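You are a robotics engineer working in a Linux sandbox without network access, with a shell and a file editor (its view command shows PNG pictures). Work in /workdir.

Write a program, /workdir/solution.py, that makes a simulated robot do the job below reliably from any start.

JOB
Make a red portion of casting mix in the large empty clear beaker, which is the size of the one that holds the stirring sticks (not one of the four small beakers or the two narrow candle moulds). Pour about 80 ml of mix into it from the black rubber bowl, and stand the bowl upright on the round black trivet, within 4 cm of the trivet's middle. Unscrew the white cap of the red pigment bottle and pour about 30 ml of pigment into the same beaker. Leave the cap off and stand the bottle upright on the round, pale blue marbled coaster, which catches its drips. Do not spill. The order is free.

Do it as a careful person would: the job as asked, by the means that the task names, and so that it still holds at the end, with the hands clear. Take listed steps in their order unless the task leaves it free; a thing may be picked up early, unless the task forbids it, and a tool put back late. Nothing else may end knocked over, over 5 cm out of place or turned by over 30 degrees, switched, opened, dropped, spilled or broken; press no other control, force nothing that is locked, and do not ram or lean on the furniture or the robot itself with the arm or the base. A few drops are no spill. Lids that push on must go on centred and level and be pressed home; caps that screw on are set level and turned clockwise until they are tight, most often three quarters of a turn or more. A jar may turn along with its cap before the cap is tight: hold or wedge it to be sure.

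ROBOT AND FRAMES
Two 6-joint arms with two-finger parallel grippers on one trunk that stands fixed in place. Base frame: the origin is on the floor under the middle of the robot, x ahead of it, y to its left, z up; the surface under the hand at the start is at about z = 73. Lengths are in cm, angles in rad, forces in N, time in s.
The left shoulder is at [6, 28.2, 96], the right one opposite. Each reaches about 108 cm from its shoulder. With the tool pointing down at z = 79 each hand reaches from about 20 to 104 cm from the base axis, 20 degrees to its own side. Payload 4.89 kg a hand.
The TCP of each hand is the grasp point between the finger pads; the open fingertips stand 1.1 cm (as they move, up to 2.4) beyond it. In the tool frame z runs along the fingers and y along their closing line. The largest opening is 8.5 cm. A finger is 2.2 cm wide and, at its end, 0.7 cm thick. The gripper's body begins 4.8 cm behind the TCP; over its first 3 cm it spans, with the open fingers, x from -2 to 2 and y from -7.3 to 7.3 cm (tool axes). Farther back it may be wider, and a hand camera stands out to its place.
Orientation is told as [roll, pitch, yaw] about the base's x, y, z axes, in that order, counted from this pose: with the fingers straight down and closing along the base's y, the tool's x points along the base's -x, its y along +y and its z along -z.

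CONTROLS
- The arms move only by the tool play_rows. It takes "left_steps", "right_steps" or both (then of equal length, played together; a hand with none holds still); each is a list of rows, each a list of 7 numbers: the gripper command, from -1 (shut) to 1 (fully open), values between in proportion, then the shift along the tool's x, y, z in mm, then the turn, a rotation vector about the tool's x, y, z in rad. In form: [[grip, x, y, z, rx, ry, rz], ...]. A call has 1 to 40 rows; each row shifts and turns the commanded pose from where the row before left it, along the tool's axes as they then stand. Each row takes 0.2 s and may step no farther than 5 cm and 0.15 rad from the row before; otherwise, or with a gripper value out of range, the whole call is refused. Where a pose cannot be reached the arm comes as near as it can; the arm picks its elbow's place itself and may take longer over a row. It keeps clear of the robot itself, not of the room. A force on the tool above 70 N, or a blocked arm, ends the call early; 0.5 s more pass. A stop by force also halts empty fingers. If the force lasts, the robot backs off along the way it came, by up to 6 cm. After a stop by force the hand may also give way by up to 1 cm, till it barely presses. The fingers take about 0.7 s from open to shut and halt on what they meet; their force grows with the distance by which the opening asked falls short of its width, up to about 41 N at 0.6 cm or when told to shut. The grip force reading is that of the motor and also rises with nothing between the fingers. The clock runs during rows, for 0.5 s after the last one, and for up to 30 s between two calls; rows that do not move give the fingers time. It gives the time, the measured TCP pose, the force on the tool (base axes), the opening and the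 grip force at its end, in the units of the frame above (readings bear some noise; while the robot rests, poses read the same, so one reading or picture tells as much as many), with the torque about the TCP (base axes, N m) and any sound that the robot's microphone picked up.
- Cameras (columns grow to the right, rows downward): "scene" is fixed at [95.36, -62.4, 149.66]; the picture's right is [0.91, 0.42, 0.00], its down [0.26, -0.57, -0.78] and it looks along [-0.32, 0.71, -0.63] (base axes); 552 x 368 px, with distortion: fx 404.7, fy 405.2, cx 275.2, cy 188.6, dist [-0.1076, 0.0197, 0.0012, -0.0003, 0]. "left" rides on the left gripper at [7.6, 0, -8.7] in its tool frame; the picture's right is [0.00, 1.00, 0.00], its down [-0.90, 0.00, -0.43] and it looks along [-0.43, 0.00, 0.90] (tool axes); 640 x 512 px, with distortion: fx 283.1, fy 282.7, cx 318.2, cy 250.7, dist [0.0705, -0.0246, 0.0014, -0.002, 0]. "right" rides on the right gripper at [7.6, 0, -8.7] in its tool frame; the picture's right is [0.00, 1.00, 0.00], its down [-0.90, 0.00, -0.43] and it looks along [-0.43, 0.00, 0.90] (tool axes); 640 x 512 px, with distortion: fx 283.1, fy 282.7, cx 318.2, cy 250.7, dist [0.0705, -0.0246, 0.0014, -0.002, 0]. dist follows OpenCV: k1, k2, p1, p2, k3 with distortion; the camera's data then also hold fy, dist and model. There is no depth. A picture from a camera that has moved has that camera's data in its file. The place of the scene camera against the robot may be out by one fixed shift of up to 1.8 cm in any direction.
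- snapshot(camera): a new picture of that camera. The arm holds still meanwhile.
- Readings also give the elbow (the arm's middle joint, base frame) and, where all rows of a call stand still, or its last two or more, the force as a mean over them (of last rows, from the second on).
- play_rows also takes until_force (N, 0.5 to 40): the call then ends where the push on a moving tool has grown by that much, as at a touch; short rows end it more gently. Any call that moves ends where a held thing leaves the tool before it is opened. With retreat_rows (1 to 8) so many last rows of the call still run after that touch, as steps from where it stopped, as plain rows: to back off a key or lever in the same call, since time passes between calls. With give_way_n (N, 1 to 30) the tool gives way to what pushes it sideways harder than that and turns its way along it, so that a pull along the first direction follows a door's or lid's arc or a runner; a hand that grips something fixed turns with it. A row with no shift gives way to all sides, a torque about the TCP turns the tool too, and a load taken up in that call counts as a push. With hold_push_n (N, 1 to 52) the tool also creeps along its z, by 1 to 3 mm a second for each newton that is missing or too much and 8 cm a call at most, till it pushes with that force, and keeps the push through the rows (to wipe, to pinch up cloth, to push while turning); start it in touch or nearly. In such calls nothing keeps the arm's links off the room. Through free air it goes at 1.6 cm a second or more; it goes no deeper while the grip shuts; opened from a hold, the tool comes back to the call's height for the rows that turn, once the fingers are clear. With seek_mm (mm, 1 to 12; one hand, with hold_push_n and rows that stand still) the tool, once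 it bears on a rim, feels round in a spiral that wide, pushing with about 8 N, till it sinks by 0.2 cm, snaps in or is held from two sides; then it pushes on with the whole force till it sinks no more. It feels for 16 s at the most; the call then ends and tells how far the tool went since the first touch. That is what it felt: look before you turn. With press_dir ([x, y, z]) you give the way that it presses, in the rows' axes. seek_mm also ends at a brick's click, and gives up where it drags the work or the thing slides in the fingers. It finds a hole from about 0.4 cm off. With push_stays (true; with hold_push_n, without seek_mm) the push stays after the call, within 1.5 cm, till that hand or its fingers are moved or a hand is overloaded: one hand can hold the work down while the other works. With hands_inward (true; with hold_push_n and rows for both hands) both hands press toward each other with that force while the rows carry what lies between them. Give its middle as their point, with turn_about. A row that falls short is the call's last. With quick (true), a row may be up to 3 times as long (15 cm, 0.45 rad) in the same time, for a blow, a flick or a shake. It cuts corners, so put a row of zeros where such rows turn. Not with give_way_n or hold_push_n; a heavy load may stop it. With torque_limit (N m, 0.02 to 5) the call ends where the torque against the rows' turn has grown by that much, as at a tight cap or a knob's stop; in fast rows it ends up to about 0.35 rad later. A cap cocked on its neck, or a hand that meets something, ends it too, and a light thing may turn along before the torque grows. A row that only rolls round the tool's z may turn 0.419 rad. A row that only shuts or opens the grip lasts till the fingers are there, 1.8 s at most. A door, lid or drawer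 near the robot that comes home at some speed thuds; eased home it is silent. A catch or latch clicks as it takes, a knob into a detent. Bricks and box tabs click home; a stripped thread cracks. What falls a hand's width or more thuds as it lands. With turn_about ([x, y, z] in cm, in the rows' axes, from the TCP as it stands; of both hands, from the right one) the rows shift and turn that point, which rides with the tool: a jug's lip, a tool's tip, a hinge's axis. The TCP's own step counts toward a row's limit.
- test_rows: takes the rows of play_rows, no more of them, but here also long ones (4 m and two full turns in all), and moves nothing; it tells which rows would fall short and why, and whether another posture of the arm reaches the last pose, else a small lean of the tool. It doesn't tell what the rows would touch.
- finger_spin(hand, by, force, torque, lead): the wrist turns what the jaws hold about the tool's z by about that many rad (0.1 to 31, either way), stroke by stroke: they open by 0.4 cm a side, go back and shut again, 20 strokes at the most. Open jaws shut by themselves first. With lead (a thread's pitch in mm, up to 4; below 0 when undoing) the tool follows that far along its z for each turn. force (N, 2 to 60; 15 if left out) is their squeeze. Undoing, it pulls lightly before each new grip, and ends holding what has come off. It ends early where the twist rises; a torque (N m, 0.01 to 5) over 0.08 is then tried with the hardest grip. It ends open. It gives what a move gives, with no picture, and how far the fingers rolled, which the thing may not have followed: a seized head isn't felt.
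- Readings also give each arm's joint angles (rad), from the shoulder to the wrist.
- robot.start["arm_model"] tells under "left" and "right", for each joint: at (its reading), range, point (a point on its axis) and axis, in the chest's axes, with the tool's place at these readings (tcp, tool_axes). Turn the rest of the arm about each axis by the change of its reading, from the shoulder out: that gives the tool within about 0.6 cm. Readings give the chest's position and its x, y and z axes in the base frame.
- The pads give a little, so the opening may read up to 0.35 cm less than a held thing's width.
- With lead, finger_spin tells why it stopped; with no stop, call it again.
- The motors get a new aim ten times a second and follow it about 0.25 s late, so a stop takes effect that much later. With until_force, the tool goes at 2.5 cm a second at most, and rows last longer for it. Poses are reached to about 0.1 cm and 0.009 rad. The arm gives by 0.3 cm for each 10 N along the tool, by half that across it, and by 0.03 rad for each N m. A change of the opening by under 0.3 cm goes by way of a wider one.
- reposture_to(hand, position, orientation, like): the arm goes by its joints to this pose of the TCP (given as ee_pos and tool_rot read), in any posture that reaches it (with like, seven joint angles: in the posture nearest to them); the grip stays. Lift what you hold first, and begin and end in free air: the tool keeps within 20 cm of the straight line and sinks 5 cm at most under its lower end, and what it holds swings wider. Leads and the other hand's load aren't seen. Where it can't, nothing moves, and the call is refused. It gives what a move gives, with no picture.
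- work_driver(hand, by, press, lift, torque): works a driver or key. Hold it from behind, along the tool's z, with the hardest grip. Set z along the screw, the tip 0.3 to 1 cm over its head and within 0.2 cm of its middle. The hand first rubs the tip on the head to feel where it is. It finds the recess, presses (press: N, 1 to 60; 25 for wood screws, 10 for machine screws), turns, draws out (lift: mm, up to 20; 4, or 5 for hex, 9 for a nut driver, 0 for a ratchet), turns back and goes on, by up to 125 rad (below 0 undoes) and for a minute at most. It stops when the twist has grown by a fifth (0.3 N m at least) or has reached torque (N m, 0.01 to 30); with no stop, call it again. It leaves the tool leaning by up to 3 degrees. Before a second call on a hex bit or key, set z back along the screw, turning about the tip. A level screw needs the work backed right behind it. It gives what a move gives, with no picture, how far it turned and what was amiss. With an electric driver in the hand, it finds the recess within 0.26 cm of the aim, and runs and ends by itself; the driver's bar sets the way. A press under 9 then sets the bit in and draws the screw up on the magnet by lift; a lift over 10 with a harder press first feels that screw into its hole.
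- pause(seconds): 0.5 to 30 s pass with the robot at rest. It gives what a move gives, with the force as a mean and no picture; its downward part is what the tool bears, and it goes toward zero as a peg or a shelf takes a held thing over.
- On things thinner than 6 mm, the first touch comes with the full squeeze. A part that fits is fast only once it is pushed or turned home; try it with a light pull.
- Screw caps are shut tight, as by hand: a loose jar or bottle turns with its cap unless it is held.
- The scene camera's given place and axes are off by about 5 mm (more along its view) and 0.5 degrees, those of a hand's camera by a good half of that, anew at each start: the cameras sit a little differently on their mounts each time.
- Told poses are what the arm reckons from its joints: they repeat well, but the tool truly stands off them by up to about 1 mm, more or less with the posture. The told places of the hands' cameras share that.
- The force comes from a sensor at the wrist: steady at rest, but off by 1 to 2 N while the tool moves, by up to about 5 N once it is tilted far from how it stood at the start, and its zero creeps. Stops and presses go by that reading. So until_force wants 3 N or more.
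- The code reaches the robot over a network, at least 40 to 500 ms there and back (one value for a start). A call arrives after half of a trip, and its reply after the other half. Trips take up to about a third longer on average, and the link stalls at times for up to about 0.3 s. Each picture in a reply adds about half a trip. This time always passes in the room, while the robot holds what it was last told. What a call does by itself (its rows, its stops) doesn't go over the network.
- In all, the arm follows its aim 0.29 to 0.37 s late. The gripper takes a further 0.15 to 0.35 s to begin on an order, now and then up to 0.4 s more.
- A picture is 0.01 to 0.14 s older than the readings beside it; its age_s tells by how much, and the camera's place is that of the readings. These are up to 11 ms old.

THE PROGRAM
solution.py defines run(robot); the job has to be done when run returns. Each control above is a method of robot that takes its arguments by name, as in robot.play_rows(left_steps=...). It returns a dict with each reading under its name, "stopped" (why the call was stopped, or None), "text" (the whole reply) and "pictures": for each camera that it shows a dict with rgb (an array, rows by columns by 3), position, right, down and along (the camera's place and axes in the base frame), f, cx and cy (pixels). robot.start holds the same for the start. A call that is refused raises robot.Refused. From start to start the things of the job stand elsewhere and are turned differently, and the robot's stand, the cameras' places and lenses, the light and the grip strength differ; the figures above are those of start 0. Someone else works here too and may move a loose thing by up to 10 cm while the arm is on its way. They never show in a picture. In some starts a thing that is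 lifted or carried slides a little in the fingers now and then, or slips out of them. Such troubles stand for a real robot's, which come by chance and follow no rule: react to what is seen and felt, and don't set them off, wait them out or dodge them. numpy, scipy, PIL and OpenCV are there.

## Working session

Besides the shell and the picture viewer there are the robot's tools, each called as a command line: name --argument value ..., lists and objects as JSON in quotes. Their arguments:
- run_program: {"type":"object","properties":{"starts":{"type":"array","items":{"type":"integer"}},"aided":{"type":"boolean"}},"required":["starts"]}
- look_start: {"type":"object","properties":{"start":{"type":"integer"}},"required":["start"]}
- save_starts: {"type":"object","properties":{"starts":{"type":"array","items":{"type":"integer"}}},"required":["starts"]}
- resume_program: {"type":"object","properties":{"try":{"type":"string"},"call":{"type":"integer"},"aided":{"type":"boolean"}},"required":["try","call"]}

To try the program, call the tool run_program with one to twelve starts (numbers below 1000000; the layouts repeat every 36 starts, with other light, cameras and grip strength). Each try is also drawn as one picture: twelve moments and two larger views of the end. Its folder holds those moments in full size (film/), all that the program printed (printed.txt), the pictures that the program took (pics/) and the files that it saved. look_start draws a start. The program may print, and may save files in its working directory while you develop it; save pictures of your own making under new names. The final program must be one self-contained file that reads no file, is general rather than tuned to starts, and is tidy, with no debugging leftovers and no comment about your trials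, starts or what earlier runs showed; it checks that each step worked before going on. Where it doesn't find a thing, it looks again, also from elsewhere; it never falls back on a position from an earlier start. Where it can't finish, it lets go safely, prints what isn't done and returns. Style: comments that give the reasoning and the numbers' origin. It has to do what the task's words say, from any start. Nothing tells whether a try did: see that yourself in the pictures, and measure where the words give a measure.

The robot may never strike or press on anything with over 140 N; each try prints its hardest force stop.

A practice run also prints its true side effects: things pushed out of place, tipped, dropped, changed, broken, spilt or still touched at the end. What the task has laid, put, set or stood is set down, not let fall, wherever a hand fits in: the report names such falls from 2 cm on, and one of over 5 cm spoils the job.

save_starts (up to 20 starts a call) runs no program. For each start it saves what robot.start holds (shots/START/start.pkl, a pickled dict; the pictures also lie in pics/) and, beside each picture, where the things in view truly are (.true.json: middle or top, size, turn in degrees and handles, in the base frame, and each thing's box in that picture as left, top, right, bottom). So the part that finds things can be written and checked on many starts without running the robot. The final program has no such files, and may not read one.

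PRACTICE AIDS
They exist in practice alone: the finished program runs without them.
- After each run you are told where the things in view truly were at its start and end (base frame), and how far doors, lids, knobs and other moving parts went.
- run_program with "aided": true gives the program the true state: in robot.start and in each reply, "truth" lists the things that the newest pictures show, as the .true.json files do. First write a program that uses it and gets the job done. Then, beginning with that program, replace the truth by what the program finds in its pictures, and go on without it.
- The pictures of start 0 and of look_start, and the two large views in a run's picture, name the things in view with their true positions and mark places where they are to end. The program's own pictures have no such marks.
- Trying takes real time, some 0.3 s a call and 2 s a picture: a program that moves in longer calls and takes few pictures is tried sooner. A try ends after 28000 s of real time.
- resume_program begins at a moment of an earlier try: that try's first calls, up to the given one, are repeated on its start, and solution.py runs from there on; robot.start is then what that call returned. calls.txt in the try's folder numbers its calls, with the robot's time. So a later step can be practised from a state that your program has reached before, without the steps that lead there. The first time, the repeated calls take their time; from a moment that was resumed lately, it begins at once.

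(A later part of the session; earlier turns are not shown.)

run_program --starts '[181,184,187,189,192,195,199,200,203,206,210,214]'

```text
start 181: the program ran to its end; ended at 510 s after 231 calls; force stops 0; side effects: none; picture: runs/019_start181/film.png
truly, at the start (base frame, cm): rubber mixing bowl middle [92.2, -9.6, 80.3], turned -88.0 degrees; large beaker middle [55.8, 6.1, 77.9], turned -106.0 degrees; trivet top [61.4, -44.5, 74.4], turned -121.0 degrees; pigment bottle middle [75.1, 10.8, 78.0], turned -139.0 degrees; blue marbled coaster middle [101.4, 14.0, 73.5], turned 8.0 degrees; red pigment cap middle [75.1, 10.8, 82.5], turned -139.0 degrees; yellow pigment cap middle [82.0, 21.5, 82.5], turned -80.0 degrees; blue pigment cap middle [82.5, 31.5, 82.5], turned -95.0 degrees; pigment bottle middle [82.0, 21.5, 78.0], turned -80.0 degrees; pigment bottle middle [82.5, 31.5, 78.0], turned -95.0 degrees; trivet middle [61.4, -44.5, 73.7], turned -121.0 degrees
truly, at the end (base frame, cm): rubber mixing bowl middle [61.3, -44.6, 78.8], turned -143.0 degrees; large beaker middle [55.8, 6.1, 77.9], turned -106.0 degrees; trivet top [61.4, -44.5, 74.4], turned -121.0 degrees; pigment bottle middle [101.4, 13.9, 79.0], turned 163.0 degrees; blue marbled coaster middle [101.4, 14.0, 73.5], turned 8.0 degrees; trivet middle [61.4, -44.5, 73.7], turned -121.0 degrees; dial middle [64.0, 78.0, 77.8], turned to 0.0 degrees (shut 0.0, open 355.0)
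truly, parts that move: dial turns from 0 (shut) to 355 (open) degrees: 0 at the start, 0 to 0 on the way, 0 at the end; power button slides from 0 (shut) to 1 (open) mm: -0 at the start, -0 to -0 on the way, -0 at the end; tare button slides from 0 (shut) to 1 (open) mm: -0 at the start, -0 to -0 on the way, -0 at the end; timer button slides from 0 (shut) to 1 (open) mm: -0 at the start, -0 to -0 on the way, -0 at the end; unit button slides from 0 (shut) to 1 (open) mm: -0 at the start, -0 to -0 on the way, -0 at the end

start 184: the program ran to its end; ended at 467 s after 230 calls; force stops 0; side effects: none; picture: runs/019_start184/film.png
truly, at the start (base frame, cm): rubber mixing bowl middle [82.2, -4.6, 80.3], turned -88.0 degrees; large beaker middle [57.7, -2.6, 77.9], turned 74.0 degrees; trivet top [57.2, -33.0, 74.4], turned 37.0 degrees; pigment bottle middle [72.5, 9.6, 78.0], turned -43.0 degrees; blue marbled coaster middle [95.6, 29.6, 73.5], turned 97.0 degrees; yellow pigment cap middle [72.0, 26.5, 82.5], turned -80.0 degrees; blue pigment cap middle [72.5, 36.5, 82.5], turned -95.0 degrees; red pigment cap middle [72.5, 9.6, 82.5], turned -43.0 degrees; pigment bottle middle [72.0, 26.5, 78.0], turned -80.0 degrees; stirring stick middle [72.8, -36.2, 80.4], turned -143.0 degrees; stirring stick middle [74.1, -35.7, 80.4], turned -174.0 degrees; stirring stick middle [71.9, -37.5, 80.4], turned -111.0 degrees; pigment bottle middle [72.5, 36.5, 78.0], turned -95.0 degrees; stirring stick middle [75.5, -36.0, 80.4], turned 158.0 degrees; stirring stick middle [71.8, -38.9, 80.4], turned -81.0 degrees; trivet middle [57.2, -33.0, 73.7], turned 37.0 degrees
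truly, at the end (base frame, cm): rubber mixing bowl middle [57.1, -32.8, 78.8], turned -119.0 degrees; large beaker middle [57.7, -2.6, 77.9], turned 74.0 degrees; trivet top [57.2, -33.0, 74.4], turned 37.0 degrees; pigment bottle middle [95.7, 29.7, 79.0], turned 82.0 degrees; blue marbled coaster middle [95.6, 29.6, 73.5], turned 97.0 degrees; blue pigment cap middle [72.5, 36.5, 82.5], turned -95.0 degrees; trivet middle [57.2, -33.0, 73.7], turned 37.0 degrees; stirring stick middle [71.8, -38.9, 80.4], turned -81.0 degrees; stirring stick middle [72.4, -40.3, 80.4], turned -50.0 degrees; pillar candle mould middle [70.0, -49.0, 78.0], turned -90.0 degrees; stirring stick middle [71.9, -37.5, 80.4], turned -111.0 degrees; stirring stick middle [73.5, -41.1, 80.4], turned -21.0 degrees; small beaker middle [70.0, 45.8, 76.7], turned -80.0 degrees; small beaker middle [71.1, 53.8, 76.7], turned -105.0 degrees; stirring stick middle [72.8, -36.2, 80.4], turned -143.0 degrees; stirring stick middle [74.9, -41.2, 80.4], turned 8.0 degrees
truly, parts that move: power button slides from 0 (shut) to 1 (open) mm: -0 at the start, -0 to -0 on the way, -0 at the end; tare button slides from 0 (shut) to 1 (open) mm: -0 at the start, -0 to -0 on the way, -0 at the end; timer button slides from 0 (shut) to 1 (open) mm: -0 at the start, -0 to -0 on the way, -0 at the end; unit button slides from 0 (shut) to 1 (open) mm: -0 at the start, -0 to -0 on the way, -0 at the end; pail handle turns from 122 (shut) to 0 (open) degrees: 122 at the start, 122 to 122 on the way, 122 at the end

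start 187: the program ran to its end; ended at 520 s after 256 calls; force stops 0; side effects: none; picture: runs/019_start187/film.png
truly, at the start (base frame, cm): rubber mixing bowl middle [87.2, 0.4, 80.3], turned -88.0 degrees; large beaker middle [49.1, 4.6, 77.9], turned -128.0 degrees; trivet top [51.6, -18.3, 74.4], turned 8.0 degrees; pigment bottle middle [67.3, -4.8, 78.0], turned -37.0 degrees; blue marbled coaster middle [82.3, 17.5, 73.5], turned -109.0 degrees; yellow pigment cap middle [77.0, 31.5, 82.5], turned -80.0 degrees; blue pigment cap middle [77.5, 41.5, 82.5], turned -95.0 degrees; pigment bottle middle [77.0, 31.5, 78.0], turned -80.0 degrees; pigment bottle middle [77.5, 41.5, 78.0], turned -95.0 degrees; stirring stick middle [76.9, -32.5, 80.4], turned -111.0 degrees; stirring stick middle [77.8, -31.2, 80.4], turned -143.0 degrees; stirring stick middle [76.8, -33.9, 80.4], turned -81.0 degrees; red pigment cap middle [67.3, -4.8, 82.5], turned -37.0 degrees; stirring stick middle [79.1, -30.7, 80.4], turned -174.0 degrees; stirring stick middle [77.4, -35.3, 80.4], turned -50.0 degrees; stirring stick middle [80.5, -31.0, 80.4], turned 158.0 degrees
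truly, at the end (base frame, cm): rubber mixing bowl middle [51.4, -18.4, 78.8], turned -108.0 degrees; large beaker middle [49.0, 4.6, 77.9], turned -128.0 degrees; trivet top [51.6, -18.3, 74.4], turned 8.0 degrees; pigment bottle middle [82.5, 17.5, 79.0], turned 93.0 degrees; blue marbled coaster middle [82.3, 17.5, 73.5], turned -109.0 degrees; blue pigment cap middle [77.5, 41.5, 82.5], turned -95.0 degrees; tabbed wick middle [71.6, -57.7, 74.0], turned 91.0 degrees; small beaker middle [75.0, 50.8, 76.7], turned -80.0 degrees; pillar candle mould middle [75.0, -44.0, 78.0], turned -90.0 degrees; yellow pigment cap middle [77.0, 31.5, 82.5], turned -80.0 degrees; stirring stick middle [77.4, -35.3, 80.4], turned -50.0 degrees; stirring stick middle [76.8, -33.9, 80.4], turned -81.0 degrees; tabbed wick middle [74.0, -57.9, 74.0], turned 90.0 degrees; small beaker middle [76.1, 58.8, 76.7], turned -105.0 degrees; tabbed wick middle [72.8, -59.2, 74.0], turned -91.0 degrees; stirring stick middle [78.5, -36.1, 80.4], turned -21.0 degrees
truly, parts that move: unit button slides from 0 (shut) to 1 (open) mm: -0 at the start, -0 to -0 on the way, -0 at the end; timer button slides from 0 (shut) to 1 (open) mm: -0 at the start, -0 to -0 on the way, -0 at the end; power button slides from 0 (shut) to 1 (open) mm: -0 at the start, -0 to -0 on the way, -0 at the end; tare button slides from 0 (shut) to 1 (open) mm: -0 at the start, -0 to -0 on the way, -0 at the end

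start 189: the program ran to its end; ended at 467 s after 237 calls; force stops 0; side effects: none; picture: runs/019_start189/film.png
truly, at the start (base frame, cm): rubber mixing bowl middle [87.2, -4.6, 80.3], turned -88.0 degrees; large beaker middle [62.9, -11.1, 77.9], turned -74.0 degrees; trivet top [58.1, -36.0, 74.4], turned -70.0 degrees; pigment bottle middle [79.4, 9.1, 78.0], turned -106.0 degrees; blue marbled coaster middle [100.8, 13.8, 73.5], turned 0.0 degrees; trivet middle [58.1, -36.0, 73.7], turned -70.0 degrees; yellow pigment cap middle [77.0, 26.5, 82.5], turned -80.0 degrees; red pigment cap middle [79.4, 9.1, 82.5], turned -106.0 degrees; stirring stick middle [76.9, -37.5, 80.4], turned -111.0 degrees; stirring stick middle [77.8, -36.2, 80.4], turned -143.0 degrees; stirring stick middle [76.8, -38.9, 80.4], turned -81.0 degrees; stirring stick middle [79.1, -35.7, 80.4], turned -174.0 degrees; stirring stick middle [77.4, -40.3, 80.4], turned -50.0 degrees; stirring stick middle [80.5, -36.0, 80.4], turned 158.0 degrees
truly, at the end (base frame, cm): rubber mixing bowl middle [58.0, -35.8, 78.8], turned -117.0 degrees; large beaker middle [62.9, -11.1, 77.9], turned -74.0 degrees; trivet top [58.1, -36.0, 74.4], turned -70.0 degrees; pigment bottle middle [100.9, 13.7, 79.0], turned 164.0 degrees; blue marbled coaster middle [100.8, 13.8, 73.5], turned 0.0 degrees; trivet middle [58.1, -36.0, 73.7], turned -70.0 degrees; stirring stick middle [76.8, -38.9, 80.4], turned -81.0 degrees; pillar candle mould middle [75.0, -49.0, 78.0], turned -90.0 degrees; stirring stick middle [77.4, -40.3, 80.4], turned -50.0 degrees; blue pigment cap middle [77.5, 36.5, 82.5], turned -95.0 degrees; stirring stick middle [76.9, -37.5, 80.4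], turned -111.0 degrees; small beaker middle [75.0, 45.8, 76.7], turned -80.0 degrees; stirring stick middle [78.5, -41.1, 80.4], turned -21.0 degrees; tabbed wick middle [71.6, -62.7, 74.0], turned 91.0 degrees; small beaker middle [76.1, 53.8, 76.7], turned -105.0 degrees; stirring stick middle [77.8, -36.2, 80.4], turned -143.0 degrees
truly, parts that move: power button slides from 0 (shut) to 1 (open) mm: -0 at the start, -0 to -0 on the way, -0 at the end; tare button slides from 0 (shut) to 1 (open) mm: -0 at the start, -0 to -0 on the way, -0 at the end; timer button slides from 0 (shut) to 1 (open) mm: -0 at the start, -0 to -0 on the way, -0 at the end; unit button slides from 0 (shut) to 1 (open) mm: -0 at the start, -0 to -0 on the way, -0 at the end

start 192: the program ran to its end; ended at 518 s after 258 calls; force stops 0; side effects: none; picture: runs/019_start192/film.png
truly, at the start (base frame, cm): rubber mixing bowl middle [82.2, -9.6, 80.3], turned -88.0 degrees; large beaker middle [46.6, -2.0, 77.9], turned -145.0 degrees; trivet top [52.4, -47.7, 74.4], turned 91.0 degrees; pigment bottle middle [63.2, -6.2, 78.0], turned 172.0 degrees; blue marbled coaster middle [86.7, 23.1, 73.5], turned -169.0 degrees; yellow pigment cap middle [72.0, 21.5, 82.5], turned -80.0 degrees; red pigment cap middle [63.2, -6.2, 82.5], turned 172.0 degrees; blue pigment cap middle [72.5, 31.5, 82.5], turned -95.0 degrees; pigment bottle middle [72.0, 21.5, 78.0], turned -80.0 degrees; stirring stick middle [71.9, -42.5, 80.4], turned -111.0 degrees; stirring stick middle [71.8, -43.9, 80.4], turned -81.0 degrees; stirring stick middle [72.8, -41.2, 80.4], turned -143.0 degrees; stirring stick middle [72.4, -45.3, 80.4], turned -50.0 degrees; stirring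 stick middle [74.1, -40.7, 80.4], turned -173.0 degrees; stirring stick middle [73.5, -46.1, 80.4], turned -21.0 degrees; stirring stick middle [75.5, -40.9, 80.4], turned 158.0 degrees
truly, at the end (base frame, cm): rubber mixing bowl middle [52.3, -47.6, 78.8], turned -111.0 degrees; large beaker middle [46.6, -2.0, 77.9], turned -145.0 degrees; trivet top [52.4, -47.7, 74.4], turned 91.0 degrees; pigment bottle middle [86.7, 23.6, 79.0], turned 75.0 degrees; blue marbled coaster middle [86.7, 23.1, 73.5], turned -169.0 degrees; trivet middle [52.4, -47.7, 73.7], turned 91.0 degrees; stirring stick middle [71.8, -43.9, 80.4], turned -81.0 degrees; stirring stick middle [72.4, -45.3, 80.4], turned -50.0 degrees; stirring stick middle [71.9, -42.5, 80.4], turned -111.0 degrees; stirring stick middle [73.5, -46.1, 80.4], turned -21.0 degrees; stirring stick middle [72.8, -41.2, 80.4], turned -143.0 degrees; pillar candle mould middle [70.0, -54.0, 78.0], turned -90.0 degrees; stirring stick middle [74.9, -46.2, 80.4], turned 8.0 degrees; stirring stick middle [74.1, -40.7, 80.4], turned -173.0 degrees; small beaker middle [71.1, 48.8, 76.7], turned -105.0 degrees; small beaker middle [69.9, 40.8, 76.7], turned -80.0 degrees
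truly, parts that move: power button slides from 0 (shut) to 1 (open) mm: -0 at the start, -0 to -0 on the way, -0 at the end; tare button slides from 0 (shut) to 1 (open) mm: -0 at the start, -0 to -0 on the way, -0 at the end; timer button slides from 0 (shut) to 1 (open) mm: -0 at the start, -0 to -0 on the way, -0 at the end; unit button slides from 0 (shut) to 1 (open) mm: -0 at the start, -0 to -0 on the way, -0 at the end; dial turns from 0 (shut) to 355 (open) degrees: 0 at the start, 0 to 0 on the way, 0 at the end

start 195: the program ran to its end; ended at 512 s after 231 calls; force stops 0; side effects: none; picture: runs/019_start195/film.png
truly, at the start (base frame, cm): rubber mixing bowl middle [57.8, 9.6, 80.3], turned 92.0 degrees; large beaker middle [91.1, -13.1, 77.9], turned -109.0 degrees; trivet top [91.3, 11.8, 74.4], turned 89.0 degrees; pigment bottle middle [64.0, -6.1, 78.0], turned 46.0 degrees; blue marbled coaster middle [33.4, -16.4, 73.5], turned 70.0 degrees; blue pigment cap middle [67.5, -31.5, 82.5], turned 85.0 degrees; yellow pigment cap middle [68.0, -21.5, 82.5], turned 100.0 degrees; small beaker middle [60.2, -39.8, 76.7], turned 115.0 degrees; steel measuring jug middle [51.2, 27.3, 79.9], turned 114.0 degrees; pigment bottle middle [67.5, -31.5, 78.0], turned 85.0 degrees; pigment bottle middle [68.0, -21.5, 78.0], turned 100.0 degrees; small beaker middle [59.5, -48.3, 76.7], turned 90.0 degrees; small beaker middle [70.1, -40.8, 76.7], turned 100.0 degrees; powder pail middle [35.0, -46.0, 82.5], turned 110.0 degrees; stirring stick middle [64.5, 41.0, 80.4], turned -22.0 degrees; stirring stick middle [65.8, 40.7, 80.4], turned 7.0 degrees
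truly, at the end (base frame, cm): rubber mixing bowl middle [91.2, 11.8, 78.8], turned 101.0 degrees; large beaker middle [91.1, -13.1, 77.9], turned -109.0 degrees; trivet top [91.3, 11.8, 74.4], turned 89.0 degrees; pigment bottle middle [33.4, -16.5, 79.0], turned 177.0 degrees; blue marbled coaster middle [33.4, -16.4, 73.5], turned 70.0 degrees; red jar lid middle [46.5, 53.0, 81.2], turned 70.0 degrees; pail handle middle [28.6, -48.3, 84.9], turned to 122.0 degrees (shut 122.0, open 0.0); yellow jar lid middle [37.0, 56.5, 81.2], turned 65.0 degrees; powder pail middle [35.0, -46.0, 82.5], turned 110.0 degrees; orange jar lid middle [47.5, 62.0, 81.2], turned 82.0 degrees; wax pellet jar middle [46.5, 53.0, 77.3], turned 70.0 degrees; green jar lid middle [38.0, 65.5, 81.2], turned 90.0 degrees; wax pellet jar middle [37.0, 56.5, 77.3], turned 65.0 degrees; stirring stick middle [62.9, 44.5, 80.4], turned -110.0 degrees; stirring stick middle [62.8, 43.1, 80.4], turned -81.0 degrees; stirring stick middle [63.8, 45.7, 80.4], turned -142.0 degrees
truly, parts that move: pail handle turns from 122 (shut) to 0 (open) degrees: 122 at the start, 122 to 122 on the way, 122 at the end; tare button slides from 0 (shut) to 1 (open) mm: -0 at the start, -0 to -0 on the way, -0 at the end; power button slides from 0 (shut) to 1 (open) mm: -0 at the start, -0 to -0 on the way, -0 at the end; unit button slides from 0 (shut) to 1 (open) mm: -0 at the start, -0 to -0 on the way, -0 at the end; timer button slides from 0 (shut) to 1 (open) mm: -0 at the start, -0 to -0 on the way, -0 at the end

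start 199: the program ran to its end; ended at 513 s after 251 calls; force stops 0; side effects: none; picture: runs/019_start199/film.png
truly, at the start (base frame, cm): rubber mixing bowl middle [87.2, -4.6, 80.3], turned -88.0 degrees; large beaker middle [62.7, 14.6, 77.9], turned 95.0 degrees; trivet top [53.3, -14.3, 74.4], turned 86.0 degrees; pigment bottle middle [79.3, 15.8, 78.0], turned -18.0 degrees; blue marbled coaster middle [104.1, 7.1, 73.5], turned -92.0 degrees; yellow pigment cap middle [77.0, 26.5, 82.5], turned -80.0 degrees; blue pigment cap middle [77.5, 36.5, 82.5], turned -95.0 degrees; red pigment cap middle [79.3, 15.8, 82.5], turned -18.0 degrees; pigment bottle middle [77.0, 26.5, 78.0], turned -80.0 degrees; pigment bottle middle [77.5, 36.5, 78.0], turned -95.0 degrees; trivet middle [53.3, -14.3, 73.7], turned 86.0 degrees; small beaker middle [75.0, 45.8, 76.7], turned -80.0 degrees; stirring stick middle [76.9, -37.5, 80.4], turned -111.0 degrees; stirring stick middle [77.8, -36.2, 80.4], turned -143.0 degrees; stirring stick middle [76.8, -38.9, 80.4], turned -81.0 degrees
truly, at the end (base frame, cm): rubber mixing bowl middle [53.1, -13.9, 78.8], turned -118.0 degrees; large beaker middle [62.7, 14.6, 77.9], turned 95.0 degrees; trivet top [53.3, -14.3, 74.4], turned 86.0 degrees; pigment bottle middle [104.1, 7.0, 79.0], turned -29.0 degrees; blue marbled coaster middle [104.1, 7.1, 73.5], turned -92.0 degrees; blue pigment cap middle [77.5, 36.5, 82.5], turned -95.0 degrees; stirring stick middle [76.8, -38.9, 80.4], turned -81.0 degrees; pillar candle mould middle [75.0, -49.0, 78.0], turned -90.0 degrees; stirring stick middle [77.4, -40.3, 80.4], turned -50.0 degrees; small beaker middle [75.0, 45.8, 76.7], turned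 -80.0 degrees; stirring stick middle [76.9, -37.5, 80.4], turned -111.0 degrees; stirring stick middle [78.5, -41.1, 80.4], turned -21.0 degrees; small beaker middle [76.1, 53.8, 76.7], turned -105.0 degrees; tabbed wick middle [71.6, -62.7, 74.0], turned 91.0 degrees; stirring stick middle [77.8, -36.2, 80.4], turned -143.0 degrees; stirring stick middle [79.9, -41.2, 80.4], turned 8.0 degrees
truly, parts that move: power button slides from 0 (shut) to 1 (open) mm: -0 at the start, -0 to -0 on the way, -0 at the end; tare button slides from 0 (shut) to 1 (open) mm: -0 at the start, -0 to -0 on the way, -0 at the end; timer button slides from 0 (shut) to 1 (open) mm: -0 at the start, -0 to -0 on the way, -0 at the end; unit button slides from 0 (shut) to 1 (open) mm: -0 at the start, -0 to -0 on the way, -0 at the end; pail handle turns from 122 (shut) to 0 (open) degrees: 122 at the start, 122 to 122 on the way, 122 at the end

start 200: the program ran to its end; ended at 786 s after 394 calls; force stops 0; side effects: none; picture: runs/019_start200/film.png
truly, at the start (base frame, cm): rubber mixing bowl middle [57.8, 9.6, 80.3], turned 92.0 degrees; large beaker middle [92.5, -7.9, 77.9], turned 35.0 degrees; trivet top [92.0, 20.3, 74.4], turned 24.0 degrees; pigment bottle middle [66.3, -4.4, 78.0], turned 108.0 degrees; blue marbled coaster middle [29.6, -15.0, 73.5], turned -121.0 degrees; steel measuring jug middle [51.2, 27.2, 79.9], turned 114.0 degrees; yellow pigment cap middle [68.0, -21.5, 82.5], turned 100.0 degrees; blue pigment cap middle [67.5, -31.5, 82.5], turned 85.0 degrees; stirring stick middle [64.5, 40.9, 80.4], turned -22.0 degrees; stirring stick middle [63.3, 41.8, 80.4], turned -52.0 degrees; red pigment cap middle [66.3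, -4.4, 82.5], turned 108.0 degrees; stirring stick middle [65.9, 40.7, 80.4], turned 7.0 degrees; ribbed scale mat middle [57.6, 9.5, 75.8], turned 92.0 degrees; stirring stick middle [62.8, 43.1, 80.4], turned -81.0 degrees; pigment bottle middle [68.0, -21.5, 78.0], turned 100.0 degrees; stirring stick middle [67.2, 41.2, 80.4], turned 37.0 degrees
truly, at the end (base frame, cm): rubber mixing bowl middle [92.2, 20.3, 78.8], turned 1.0 degrees; large beaker middle [92.5, -7.9, 77.9], turned 35.0 degrees; trivet top [92.0, 20.3, 74.4], turned 23.0 degrees; pigment bottle middle [29.7, -15.2, 79.0], turned -101.0 degrees; blue marbled coaster middle [29.6, -15.0, 73.5], turned -121.0 degrees; red jar lid middle [46.5, 53.0, 81.2], turned 70.0 degrees; yellow jar lid middle [37.0, 56.5, 81.2], turned 65.0 degrees; pail handle middle [28.6, -48.3, 84.9], turned to 122.0 degrees (shut 122.0, open 0.0); powder pail middle [35.0, -46.0, 82.5], turned 110.0 degrees; orange jar lid middle [47.5, 62.0, 81.2], turned 82.0 degrees; wax pellet jar middle [46.5, 53.0, 77.3], turned 70.0 degrees; green jar lid middle [38.0, 65.5, 81.2], turned 90.0 degrees; wax pellet jar middle [37.0, 56.5, 77.3], turned 65.0 degrees; stirring stick middle [62.9, 44.4, 80.4], turned -110.0 degrees; stirring stick middle [62.8, 43.1, 80.4], turned -81.0 degrees; stirring stick middle [63.8, 45.7, 80.4], turned -142.0 degrees
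truly, parts that move: pail handle turns from 122 (shut) to 0 (open) degrees: 122 at the start, 122 to 122 on the way, 122 at the end; tare button slides from 0 (shut) to 1 (open) mm: -0 at the start, -0 to -0 on the way, -0 at the end; power button slides from 0 (shut) to 1 (open) mm: -0 at the start, -0 to -0 on the way, -0 at the end; unit button slides from 0 (shut) to 1 (open) mm: -0 at the start, -0 to -0 on the way, -0 at the end; timer button slides from 0 (shut) to 1 (open) mm: -0 at the start, -0 to -0 on the way, -0 at the end

start 203: the program ran to its end; ended at 464 s after 230 calls; force stops 0; side effects: none; picture: runs/019_start203/film.png
truly, at the start (base frame, cm): rubber mixing bowl middle [87.2, -9.6, 80.3], turned -88.0 degrees; large beaker middle [49.2, -4.5, 77.9], turned 81.0 degrees; trivet top [61.9, -22.3, 74.4], turned -48.0 degrees; pigment bottle middle [76.1, 10.7, 78.0], turned 11.0 degrees; blue marbled coaster middle [94.6, 12.8, 73.5], turned 11.0 degrees; blue pigment cap middle [77.5, 31.5, 82.5], turned -95.0 degrees; yellow pigment cap middle [77.0, 21.5, 82.5], turned -80.0 degrees; trivet middle [61.9, -22.3, 73.7], turned -48.0 degrees; pigment bottle middle [77.5, 31.5, 78.0], turned -95.0 degrees; small beaker middle [75.0, 40.8, 76.7], turned -80.0 degrees; stirring stick middle [77.8, -41.2, 80.4], turned -143.0 degrees; stirring stick middle [79.1, -40.7, 80.4], turned -174.0 degrees; stirring stick middle [76.9, -42.5, 80.4], turned -111.0 degrees; red pigment cap middle [76.1, 10.7, 82.5], turned 11.0 degrees; stirring stick middle [80.5, -41.0, 80.4], turned 158.0 degrees; power button middle [76.8, -14.4, 74.8], slid to -0.0 (shut 0.0, open 0.1)
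truly, at the end (base frame, cm): rubber mixing bowl middle [61.6, -22.3, 78.8], turned -98.0 degrees; large beaker middle [49.2, -4.5, 77.9], turned 81.0 degrees; pigment bottle middle [94.6, 12.6, 79.0], turned -100.0 degrees; blue marbled coaster middle [94.6, 12.8, 73.5], turned 11.0 degrees; stirring stick middle [76.8, -43.9, 80.4], turned -81.0 degrees; stirring stick middle [77.4, -45.3, 80.4], turned -50.0 degrees; stirring stick middle [76.9, -42.5, 80.4], turned -111.0 degrees; stirring stick middle [78.5, -46.1, 80.4], turned -21.0 degrees; pillar candle mould middle [75.0, -54.0, 78.0], turned -90.0 degrees; stirring stick middle [77.8, -41.2, 80.4], turned -143.0 degrees; dial middle [59.0, 78.0, 77.8], turned to 0.0 degrees (shut 0.0, open 355.0); small beaker middle [76.1, 48.8, 76.7], turned -105.0 degrees; stirring stick middle [79.9, -46.2, 80.4], turned 8.0 degrees; small beaker middle [75.0, 40.8, 76.7], turned -80.0 degrees; stirring stick middle [79.1, -40.7, 80.4], turned -174.0 degrees; blue pigment cap middle [77.5, 31.5, 82.5], turned -95.0 degrees
truly, parts that move: power button slides from 0 (shut) to 1 (open) mm: -0 at the start, -0 to -0 on the way, -0 at the end; dial turns from 0 (shut) to 355 (open) degrees: 0 at the start, 0 to 0 on the way, 0 at the end; tare button slides from 0 (shut) to 1 (open) mm: -0 at the start, -0 to -0 on the way, -0 at the end; timer button slides from 0 (shut) to 1 (open) mm: -0 at the start, -0 to -0 on the way, -0 at the end; unit button slides from 0 (shut) to 1 (open) mm: -0 at the start, -0 to -0 on the way, -0 at the end; pail handle turns from 122 (shut) to 0 (open) degrees: 122 at the start, 122 to 122 on the way, 122 at the end

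start 206: the program ran to its end; ended at 557 s after 230 calls; force stops 0; side effects: none; picture: runs/019_start206/film.png
truly, at the start (base frame, cm): rubber mixing bowl middle [82.2, -4.6, 80.3], turned -88.0 degrees; large beaker middle [40.1, -2.2, 77.9], turned -171.0 degrees; trivet top [47.8, -42.6, 74.4], turned 140.0 degrees; pigment bottle middle [84.4, 22.3, 78.0], turned -130.0 degrees; blue marbled coaster middle [72.6, 13.0, 73.5], turned 152.0 degrees; yellow pigment cap middle [72.0, 26.5, 82.5], turned -80.0 degrees; blue pigment cap middle [72.5, 36.5, 82.5], turned -95.0 degrees; pigment bottle middle [72.0, 26.5, 78.0], turned -80.0 degrees; red pigment cap middle [84.4, 22.3, 82.5], turned -130.0 degrees; pigment bottle middle [72.5, 36.5, 78.0], turned -95.0 degrees; stirring stick middle [72.8, -36.2, 80.4], turned -143.0 degrees; stirring stick middle [71.9, -37.5, 80.4], turned -111.0 degrees; stirring stick middle [74.1, -35.7, 80.4], turned -174.0 degrees; stirring stick middle [71.8, -38.9, 80.4], turned -81.0 degrees; stirring stick middle [75.5, -36.0, 80.4], turned 158.0 degrees; stirring stick middle [72.4, -40.3, 80.4], turned -50.0 degrees
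truly, at the end (base frame, cm): rubber mixing bowl middle [47.6, -42.8, 78.8], turned -125.0 degrees; large beaker middle [40.1, -2.2, 77.9], turned -171.0 degrees; trivet top [47.8, -42.6, 74.4], turned 140.0 degrees; pigment bottle middle [72.7, 13.0, 79.0], turned 165.0 degrees; blue marbled coaster middle [72.6, 13.0, 73.5], turned 152.0 degrees; trivet middle [47.8, -42.6, 73.7], turned 140.0 degrees; stirring stick middle [71.8, -38.9, 80.4], turned -81.0 degrees; stirring stick middle [72.4, -40.3, 80.4], turned -50.0 degrees; blue pigment cap middle [72.5, 36.5, 82.5], turned -95.0 degrees; pillar candle mould middle [70.0, -49.0, 78.0], turned -90.0 degrees; stirring stick middle [71.9, -37.5, 80.4], turned -111.0 degrees; stirring stick middle [73.5, -41.1, 80.4], turned -21.0 degrees; small beaker middle [70.0, 45.8, 76.7], turned -80.0 degrees; small beaker middle [71.1, 53.8, 76.7], turned -105.0 degrees; stirring stick middle [72.8, -36.2, 80.4], turned -143.0 degrees; stirring stick middle [74.9, -41.2, 80.4], turned 8.0 degrees
truly, parts that move: power button slides from 0 (shut) to 1 (open) mm: -0 at the start, -0 to -0 on the way, -0 at the end; tare button slides from 0 (shut) to 1 (open) mm: -0 at the start, -0 to -0 on the way, -0 at the end; timer button slides from 0 (shut) to 1 (open) mm: -0 at the start, -0 to -0 on the way, -0 at the end; unit button slides from 0 (shut) to 1 (open) mm: -0 at the start, -0 to -0 on the way, -0 at the end; dial turns from 0 (shut) to 355 (open) degrees: 0 at the start, 0 to 0 on the way, 0 at the end

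start 210: the program ran to its end; ended at 460 s after 230 calls; force stops 0; side effects: none; picture: runs/019_start210/film.png
truly, at the start (base frame, cm): rubber mixing bowl middle [92.2, -4.6, 80.3], turned -88.0 degrees; large beaker middle [68.5, -11.5, 77.9], turned -68.0 degrees; trivet top [65.3, -37.0, 74.4], turned -97.0 degrees; pigment bottle middle [76.7, 13.4, 78.0], turned 162.0 degrees; blue marbled coaster middle [92.1, 26.7, 73.5], turned -172.0 degrees; stirring stick middle [81.9, -37.5, 80.4], turned -111.0 degrees; stirring stick middle [82.8, -36.2, 80.4], turned -143.0 degrees; stirring stick middle [81.8, -38.9, 80.4], turned -81.0 degrees; stirring stick middle [84.1, -35.7, 80.4], turned -174.0 degrees; stirring stick middle [82.4, -40.3, 80.4], turned -50.0 degrees; stirring stick middle [85.5, -36.0, 80.4], turned 158.0 degrees; stirring stick middle [83.5, -41.1, 80.4], turned -21.0 degrees; stirring stick middle [86.7, -36.8, 80.4], turned 128.0 degrees; stirring stick middle [84.9, -41.2, 80.4], turned 8.0 degrees; trivet middle [65.3, -37.0, 73.7], turned -97.0 degrees; stirring stick middle [87.2, -38.1, 80.4], turned 99.0 degrees
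truly, at the end (base frame, cm): rubber mixing bowl middle [65.2, -37.3, 78.8], turned -147.0 degrees; large beaker middle [68.5, -11.5, 77.9], turned -68.0 degrees; trivet top [65.3, -37.0, 74.4], turned -97.0 degrees; pigment bottle middle [92.1, 26.6, 79.0], turned 54.0 degrees; blue marbled coaster middle [92.1, 26.7, 73.5], turned -172.0 degrees; trivet middle [65.3, -37.0, 73.7], turned -97.0 degrees
truly, parts that move: power button slides from 0 (shut) to 1 (open) mm: -0 at the start, -0 to -0 on the way, -0 at the end; tare button slides from 0 (shut) to 1 (open) mm: -0 at the start, -0 to -0 on the way, -0 at the end; timer button slides from 0 (shut) to 1 (open) mm: -0 at the start, -0 to -0 on the way, -0 at the end; unit button slides from 0 (shut) to 1 (open) mm: -0 at the start, -0 to -0 on the way, -0 at the end

start 214: the program ran to its end; ended at 490 s after 242 calls; force stops 0; side effects: none; picture: runs/019_start214/film.png
truly, at the start (base frame, cm): rubber mixing bowl middle [87.2, -9.6, 80.3], turned -88.0 degrees; large beaker middle [50.0, -19.2, 77.9], turned -118.0 degrees; trivet top [62.8, -39.5, 74.4], turned -121.0 degrees; pigment bottle middle [70.4, 6.1, 78.0], turned 105.0 degrees; blue marbled coaster middle [96.8, 14.8, 73.5], turned 175.0 degrees; yellow pigment cap middle [77.0, 21.5, 82.5], turned -80.0 degrees; red pigment cap middle [70.4, 6.1, 82.5], turned 105.0 degrees; blue pigment cap middle [77.5, 31.5, 82.5], turned -95.0 degrees; pigment bottle middle [77.0, 21.5, 78.0], turned -80.0 degrees; pigment bottle middle [77.5, 31.5, 78.0], turned -95.0 degrees; small beaker middle [75.0, 40.8, 76.7], turned -80.0 degrees; trivet middle [62.8, -39.5, 73.7], turned -121.0 degrees
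truly, at the end (base frame, cm): rubber mixing bowl middle [62.6, -39.4, 78.8], turned -119.0 degrees; large beaker middle [50.0, -19.2, 77.9], turned -118.0 degrees; trivet top [62.8, -39.5, 74.4], turned -121.0 degrees; pigment bottle middle [96.8, 14.7, 79.0], turned 47.0 degrees; blue marbled coaster middle [96.8, 14.8, 73.5], turned 175.0 degrees; trivet middle [62.8, -39.5, 73.7], turned -121.0 degrees; stirring stick middle [76.8, -43.9, 80.4], turned -81.0 degrees; stirring stick middle [77.4, -45.3, 80.4], turned -50.0 degrees; stirring stick middle [76.9, -42.5, 80.4], turned -111.0 degrees; dial middle [59.0, 78.0, 77.8], turned to 0.0 degrees (shut 0.0, open 355.0); stirring stick middle [78.5, -46.1, 80.4], turned -21.0 degrees; pillar candle mould middle [75.0, -54.0, 78.0], turned -90.0 degrees; stirring stick middle [77.8, -41.2, 80.4], turned -143.0 degrees; small beaker middle [76.1, 48.8, 76.7], turned -105.0 degrees; small beaker middle [75.0, 40.8, 76.7], turned -80.0 degrees; stirring stick middle [79.9, -46.2, 80.4], turned 8.0 degrees
truly, parts that move: dial turns from 0 (shut) to 355 (open) degrees: 0 at the start, 0 to 0 on the way, 0 at the end; power button slides from 0 (shut) to 1 (open) mm: -0 at the start, -0 to -0 on the way, -0 at the end; tare button slides from 0 (shut) to 1 (open) mm: -0 at the start, -0 to -0 on the way, -0 at the end; timer button slides from 0 (shut) to 1 (open) mm: -0 at the start, -0 to -0 on the way, -0 at the end; unit button slides from 0 (shut) to 1 (open) mm: -0 at the start, -0 to -0 on the way, -0 at the end; pail handle turns from 122 (shut) to 0 (open) degrees: 122 at the start, 122 to 122 on the way, 122 at the end
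```

```bash
cd /workdir/dev; python3 rep.py 019 30; grep -h "Setback\|Not done" /workdir/runs/019*/log.txt
```

```text
== 019_start181 END 509.6 {bowl: 81.3, bottle: 29.0}  47.9:41 52.2:81 (80) 79.2:105 80.3:109 stops 7
    396 regauge pic65 1v 0.65 0.81 [-0.25 -0.05 0.24] [-0.5 3.7 0.3] 6.6 SLID
== 019_start184 END 466.7 {bowl: 81.3, bottle: 29.7}  47.9:47 51.2:81 (69) 79.2:80 83.4:99 stops 7
== 019_start187 END 520.4 {bowl: 84.5, bottle: 33.3}  47.9:43 52.0:74 51.9:84 (86) 79.2:92 84.3:110 85.6:119 stops 8
    206 regauge pic47 1v 0.69 0.85 [-0.38 0.02 0.56] [ 0.2 10.3 -0.2] 6.72 SLID | put_at
== 019_start189 END 466.5 {bowl: 76.3, bottle: 28.8}  47.9:53 50.6:76 (77) 79.2:84 84.0:104 84.7:106 stops 7
== 019_start192 END 518.2 {bowl: 79.4, bottle: 30.9}  47.9:43 51.9:79 (78) 79.2:80 79.6:83 80.6:90 84.1:109 stops 8
    126 regauge pic28 1v 0.30 0.78 [ 0.03 -0.05 -0.7 ] [-0.4 0.4 -0.8] 0.29 SLID | put_at | tight move the right arm -10.0 | tight move the right arm -10.0 | 412 confirm pic72 beaker 0.42 [-0.01 -0.01] | 425 confirm pic74 beaker 0.44 [0.03 0. ] | 438 confirm pic76 beaker 0.43 [-0.03 -0.02] | 453 confirm pic78 beaker 0.44 [-0. -0.]
== 019_start195 END 511.4 {bowl: 76.9, bottle: 28.6}  47.9:52 50.9:76 (73) 79.2:78 84.6:102 stops 7
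    81 regauge pic19 1v 0.37 0.70 [-0.1 -0.02 -0.41] [0.9 3.9 0.8] 0.4 SLID
== 019_start199 END 512.6 {bowl: 78.8, bottle: 31.1}  47.9:50 51.3:78 (82) 79.2:83 81.2:93 85.1:113 stops 8
    94 confirm pic22 beaker 0.40 [-0.19 -0.08] | 110 confirm pic24 beaker 0.44 [-0.02 0.01] | put_at | 201 regauge pic46 1v 0.60 0.79 [-0.41 -0.12 0.23] [ 0.5 2.2 -0.1] 6.76 SLID
== 019_start200 END 785.8 {bowl: 81.3, bottle: 31.0}  47.9:40 52.2:81 (82) (81) (81) (81) 79.2:85 80.8:90 85.0:112 stops 10
    61 regauge pic16 1v 0.37 0.55 [ 0.58 0.22 -0.04] [ 0.7 -2.5 0.8] 0.64 SLID | 109 regauge pic25 2v 0.36 0.32 [-0. 0. -0.] [ 0. 0. -0.] 0.64 NONE | Setback: the bowl lies badly in the fingers | put_at | 216 regauge pic48 2v 0.33 0.41 [0. 0. 0.] [-0. 0. 0.] 0.64 NONE | Setback: the bowl lies badly in the fingers | put_at | 323 regauge pic71 2v 0.31 0.28 [-0. 0. 0.] [-0. -0. -0.] 0.61 NONE | Setback: the bowl lies badly in the fingers | put_at | 410 regauge pic89 1v 0.35 0.60 [ 0.39 0.15 -0.2 ] [ 0.4 -0.9 1.3] 0.64 SLID
== 019_start203 END 463.7 {bowl: 75.6, bottle: 30.6}  47.9:47 51.5:75 (74) 79.2:81 83.9:105 stops 7
    tight move the right arm -10.0 | 368 confirm pic66 beaker 0.44 [0.03 0.01]
== 019_start206 END 557.1 {bowl: 78.8, bottle: 30.2}  47.9:35 52.8:78 (78) 79.2:83 84.2:108 stops 7
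    tight move the left arm -10.0 | tight move the left arm -10.0 | 98 regauge pic21 2v 0.56 0.77 [-0.06 0.05 -0.45] [ 0.8 0.6 -0.2] 0.29 SLID | 155 regauge pic28 1v 0.46 0.79 [-0.13 0.04 -0.72] [0.1 0.1 0.6] 0.29 SLID
== 019_start210 END 460.2 {bowl: 78.8, bottle: 30.1}  47.9:35 52.8:78 (77) 79.2:83 84.3:107 stops 7
    tight handle the bottle 0.72 | tight reach the coaster 0.44 | stock coaster 0.41
== 019_start214 END 489.5 {bowl: 83.9, bottle: 29.4}  47.9:46 51.4:75 52.0:83 (88) 79.2:99 82.6:108 84.4:117 stops 7
    379 confirm pic68 beaker 0.43 [-0.05 -0.02] | 393 confirm pic70 beaker 0.39 [0.02 0.02] | 407 confirm pic72 beaker 0.43 [0.25 0.31]
Setback: the bowl lies badly in the fingers
Setback: the bowl lies badly in the fingers
Setback: the bowl lies badly in the fingers
```

```bash
cd /workdir/dev; cat /workdir/runs/019_start184/log.txt | cut -c1-200 | tail -32; echo; cat /workdir/runs/019_start200/log.txt | cut -c1-200 | head -50; cat t28.py; cat mont.py
```

```text
      STOP stopped in row 5 (right hand): the force on the tool changed by as much as  [('[72.52, 9.8, 84.24]', '[0.1, -0.3, -1.8]', 4.16)]
274 > lay_cap ( right)
      STOP stopped in row 17 (right hand): the force on the tool changed by as much as [('[67.99, -19.98, 75.3]', '[-0.3, 0.0, 1.7]', 4.13)]
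    stock [] bowl[57.04, -32.8, 74.4]0.59 beaker[57.75, -2.15, 73.0]0.52 trivet[57.21, -33.1, 73.0]0.53 coaster[95.68, 29.55, 73.0]0.64 bottle[72.62, 9.65, 73.0]0.45 11
325 > pick ( left bottle P[-0.4, 0.0, 4.8][0.0, 125.0, 0.0])
336   confirm pic60 bottle 0.57 [ 0.06 -0.23]
339   confirm pic61 bottle 0.68 [-0.01  0.16]
349   regauge pic62 1v 0.70 0.70 [ 0.16 -0.16  0.07] [-0.1 -1.2  0.3] 6.67  
349 > pour ( left)
357   confirm pic63 beaker 0.60 [-0.    0.04]
360   confirm pic64 beaker 0.55 [ 0.01 -0.05]
360   regauge pic65 1v 0.59 0.59 [ 0.08 -0.   -0.12] [ 0.1 -0.3 -0.3] 6.59  
369   confirm pic66 beaker 0.54 [ 0.01 -0.01]
369   read_level ( P[57.76, -2.17, 73.0][0.0, 0.0, 0.0] 81.33) -> 69.94
369   regauge pic67 2v 0.47 0.71 [-0.07  0.03  0.  ] [ 0.2 -0.4 -0.3] 6.59  
      dip 79.2 
383   confirm pic68 beaker 0.52 [0.02 0.03]
383   read_level ( P[57.78, -2.14, 73.0][0.0, 0.0, 0.0] 92.13) -> 80.06
383   regauge pic69 2v 0.48 0.68 [0.02 0.01 0.01] [ 0.1 -0.2 -0.2] 6.59  
      dip 83.4 
398   confirm pic70 beaker 0.54 [-0.02 -0.04]
398   read_level ( P[57.76, -2.17, 73.0][0.0, 0.0, 0.0] 111.33) -> 99.68
398   regauge pic71 2v 0.51 0.69 [-0.03  0.03  0.05] [ 0.2  0.4 -0.4] 6.59  
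Poured 30 ml from the bottle.
409 > put_on_rest ( left)
416   confirm pic72 coaster 0.83 [-0.08  0.18]
419   confirm pic73 coaster 0.79 [-0.02 -0.04]
419   regauge pic74 1v 0.58 0.58 [ 0.03 -0.03 -0.04] [-0.2  0.1  0.2] 6.59  
      STOP stopped in row 15 (left hand): the force on the tool changed by as much as  [('[95.51, 29.13, 79.01]', '[1.1, 0.9, -0.3]', 6.59)]
    stock [] bowl[57.05, -32.79, 74.4]0.57 beaker[57.74, -2.14, 73.0]0.50 trivet[57.21, -33.1, 73.0]0.54 coaster[95.58, 29.7, 73.0]0.46 bottle[95.83, 29.78, 74.0]0.50 11
Done.
END 466.7 {'bowl': 81.3, 'bottle': 29.7}

    stock [] bowl[57.89, 9.51, 75.9]0.59 beaker[92.86, -7.77, 73.0]0.55 trivet[92.09, 20.22, 73.0]0.68 coaster[29.69, -15.07, 73.0]0.77 capped bottle[66.38, -4.5, 73.0]0.66 13
33 > pick ( left bowl P[-6.25, 0.0, 8.1][-106.0, 97.9, 19.2])
49   confirm pic14 bowl 0.76 [-0.25 -0.13]
52   confirm pic15 bowl 0.69 [-0.09 -0.07]
61   regauge pic16 1v 0.37 0.55 [ 0.58  0.22 -0.04] [ 0.7 -2.5  0.8] 0.64  SLID
61 > pour ( left)
71   confirm pic17 beaker 0.55 [ 0.12 -0.02]
74   confirm pic18 beaker 0.58 [0.08 0.09]
74   regauge pic19 1v 0.62 0.62 [-0.01 -0.02 -0.01] [ 0.   0.1 -0.1] 0.64  
80   confirm pic20 beaker 0.60 [-0.02 -0.03]
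80   regauge pic21 2v 0.40 0.54 [ 0.01 -0.09  0.1 ] [-0.2 -0.5 -0.1] 0.64  
      dip 47.9 
94   confirm pic22 beaker 0.63 [-0.06 -0.09]
94   read_level ( P[92.98, -7.82, 73.0][0.0, 0.0, 0.0] 44.80) -> 40.61
94   regauge pic23 2v 0.39 0.51 [-0.   -0.   -0.01] [-0.1 -0.3  0.1] 0.64  
      dip 52.2 
109   confirm pic24 beaker 0.64 [-0.01 -0.01]
109   read_level ( P[92.98, -7.83, 73.0][0.0, 0.0, 0.0] 80.00) -> 81.33
109   regauge pic25 2v 0.36 0.32 [-0.  0. -0.] [ 0.  0. -0.] 0.64 NONE 
Setback: the bowl lies badly in the fingers
125 > put_at ( left P[57.56, 9.31, 75.9][0.0, 0.0, 170.0])
130   regauge pic26 1v 0.59 0.59 [ 0.04  0.18 -0.05] [ 0.5  0.5 -0.4] 0.64  
      STOP stopped in row 3 (left hand): the force on the tool changed by as much as w [('[51.58, 12.04, 83.87]', '[2.3, 0.3, -4.9]', 0.64)]
    stock [] bowl[57.49, 9.5, 75.9]0.58 beaker[92.88, -7.78, 73.0]0.67 trivet[92.09, 20.23, 73.0]0.70 coaster[29.69, -15.08, 73.0]0.76 capped bottle[66.37, -4.49, 73.0]0.58 13
174 > pick ( left bowl P[-6.25, 0.0, 8.1][-106.0, 97.9, 19.2])
185   confirm pic41 bowl 0.66 [-0.52 -0.12]
188   confirm pic42 bowl 0.74 [0.11 0.02]
197   regauge pic43 1v 0.49 0.49 [ 0.14 -0.08 -0.03] [-0.3 -0.9  1.3] 0.64  
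197 > pour ( left)
207   confirm pic44 beaker 0.74 [0.08 0.01]
210   confirm pic45 beaker 0.74 [0.03 0.04]
210   regauge pic46 1v 0.59 0.59 [ 0.04  0.21 -0.07] [ 0.3 -0.3  0.3] 0.61  
216   confirm pic47 beaker 0.66 [ 0.01 -0.02]
216   read_level ( P[93.0, -7.74, 73.0][0.0, 0.0, 0.0] 81.33) -> 82.59
216   regauge pic48 2v 0.33 0.41 [0. 0. 0.] [-0.  0.  0.] 0.64 NONE 
Setback: the bowl lies badly in the fingers
232 > put_at ( left P[57.08, 9.4, 75.9][0.0, 0.0, 150.0])
237   regauge pic49 1v 0.58 0.58 [-0.01  0.1  -0.06] [ 0.4  0.1 -0.1] 0.61  
      STOP stopped in row 3 (left hand): the force on the tool changed by as much as w [('[50.82, 11.4, 83.95]', '[2.3, 0.4, -4.8]', 0.61)]
    stock [] bowl[56.71, 9.31, 75.9]0.60 beaker[92.88, -7.78, 73.0]0.67 trivet[92.07, 20.22, 73.0]0.71 coaster[29.7, -15.08, 73.0]0.78 capped bottle[66.37, -4.5, 73.0]0.59 12
281 > pick ( left bowl P[-6.25, 0.0, 8.1][-106.0, 97.9, 19.2])
292   confirm pic64 bowl 0.67 [0.17 0.17]
294   confirm pic65 bowl 0.68 [-0.02 -0.02]
303   regauge pic66 1v 0.32 0.54 [ 0.26  0.18 -0.13] [ 0.3 -0.7  1. ] 0.61  
303 > pour ( left)
314   confirm pic67 beaker 0.64 [ 0.05 -0.13]
317   confirm pic68 beaker 0.67 [0.06 0.11]
317   regauge pic69 1v 0.62 0.62 [-0.01 -0.01  0.  ] [-0.  -0.2  0. ] 0.61  
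323   confirm pic70 beaker 0.66 [-0.02 -0.03]
323   read_level ( P[92.96, -7.83, 73.0][0.0, 0.0, 0.0] 81.33) -> 81.33
from vt import *
def readings(r):
    V,cams=logged(r)
    return [(i,v) for i,v in enumerate(V) if v.p['tag'].endswith('/gauge')]
def bpose(v):
    place=v.p['places']['beaker']; place=settle([v],'beaker',place)[1]
    return place,fit([v], lambda by: [(shift(*by) @ place, SHAPES["beaker"])], [0.15, 0.15, 0.2], (0.5, 0.3, 0.15))[0]
def pic(v,P,ml,k=3.2):
    c=v.pixels(moved(P,[[0,0,3]]))[0].astype(int); lo=c-[48,48]
    im=v.rgb[lo[1]:lo[1]+96,lo[0]:lo[0]+96,::-1]; a,b=np.percentile(im,[1,99]); im=np.clip((im-a)/(b-a)*255,0,255).astype(np.uint8)
    im=cv2.resize(im,None,fx=k,fy=k,interpolation=cv2.INTER_CUBIC)
    for m,col in ((0,(255,0,0)),(ml or 0,(0,255,0))):
        h=np.interp(m,MARKS[1],MARKS[0])
        for u in (v.pixels(moved(P,rings([(3+.055*h,h)],24)))-lo+.5)*k-.5: cv2.circle(im,(int(round(u[0])),int(round(u[1]))),1,col,-1)
    return im[::-1,::-1].copy()
if __name__=='__main__':
    ims=[];lab=[]
    for r in sys.argv[1:]:
        txt=r
        for i,v in readings(r)[2:]:
            place,P=bpose(v); ml=read_level(v,place,sum(v.p['poured'].values()))
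            txt+=' | %d %s %.0f'%(i,np.r_[P[:2,3]-(tru(v.p,'beaker') if v.p['truth'] else place[:2,3]),P[2,3]-TABLE].round(2),ml or -1)
            ims.append(pic(v,P,ml)); lab.append('%s:%d %.0f'%(r[9:],i,ml or -1))
        print(txt)
    mont(ims,6,'m.png',1,lab)
import cv2, numpy as np, sys
def mont(files,cols,out,scale=1.0,labels=None):
    ims=[cv2.imread(f) if isinstance(f,str) else f for f in files]
    ims=[cv2.resize(i,None,fx=scale,fy=scale,interpolation=cv2.INTER_AREA if scale<1 else cv2.INTER_CUBIC) for i in ims]
    h=max(i.shape[0] for i in ims); w=max(i.shape[1] for i in ims)
    rows=(len(ims)+cols-1)//cols
    M=np.zeros((rows*h,cols*w,3),np.uint8)
    for k,i in enumerate(ims):
        i=i.copy()
        if labels: cv2.putText(i,str(labels[k]),(4,18),0,0.6,(0,255,255),2)
        M[k//cols*h:k//cols*h+i.shape[0],k%cols*w:k%cols*w+i.shape[1]]=i
    cv2.imwrite(out,M)
if __name__=='__main__':
    for a in (0,12,24):
        mont([f'/workdir/shots/{s}/pics/000_scene.png' for s in range(a,a+12)],3,f'/workdir/dev/m{a}.png',1.0,list(range(a,a+12)))
```

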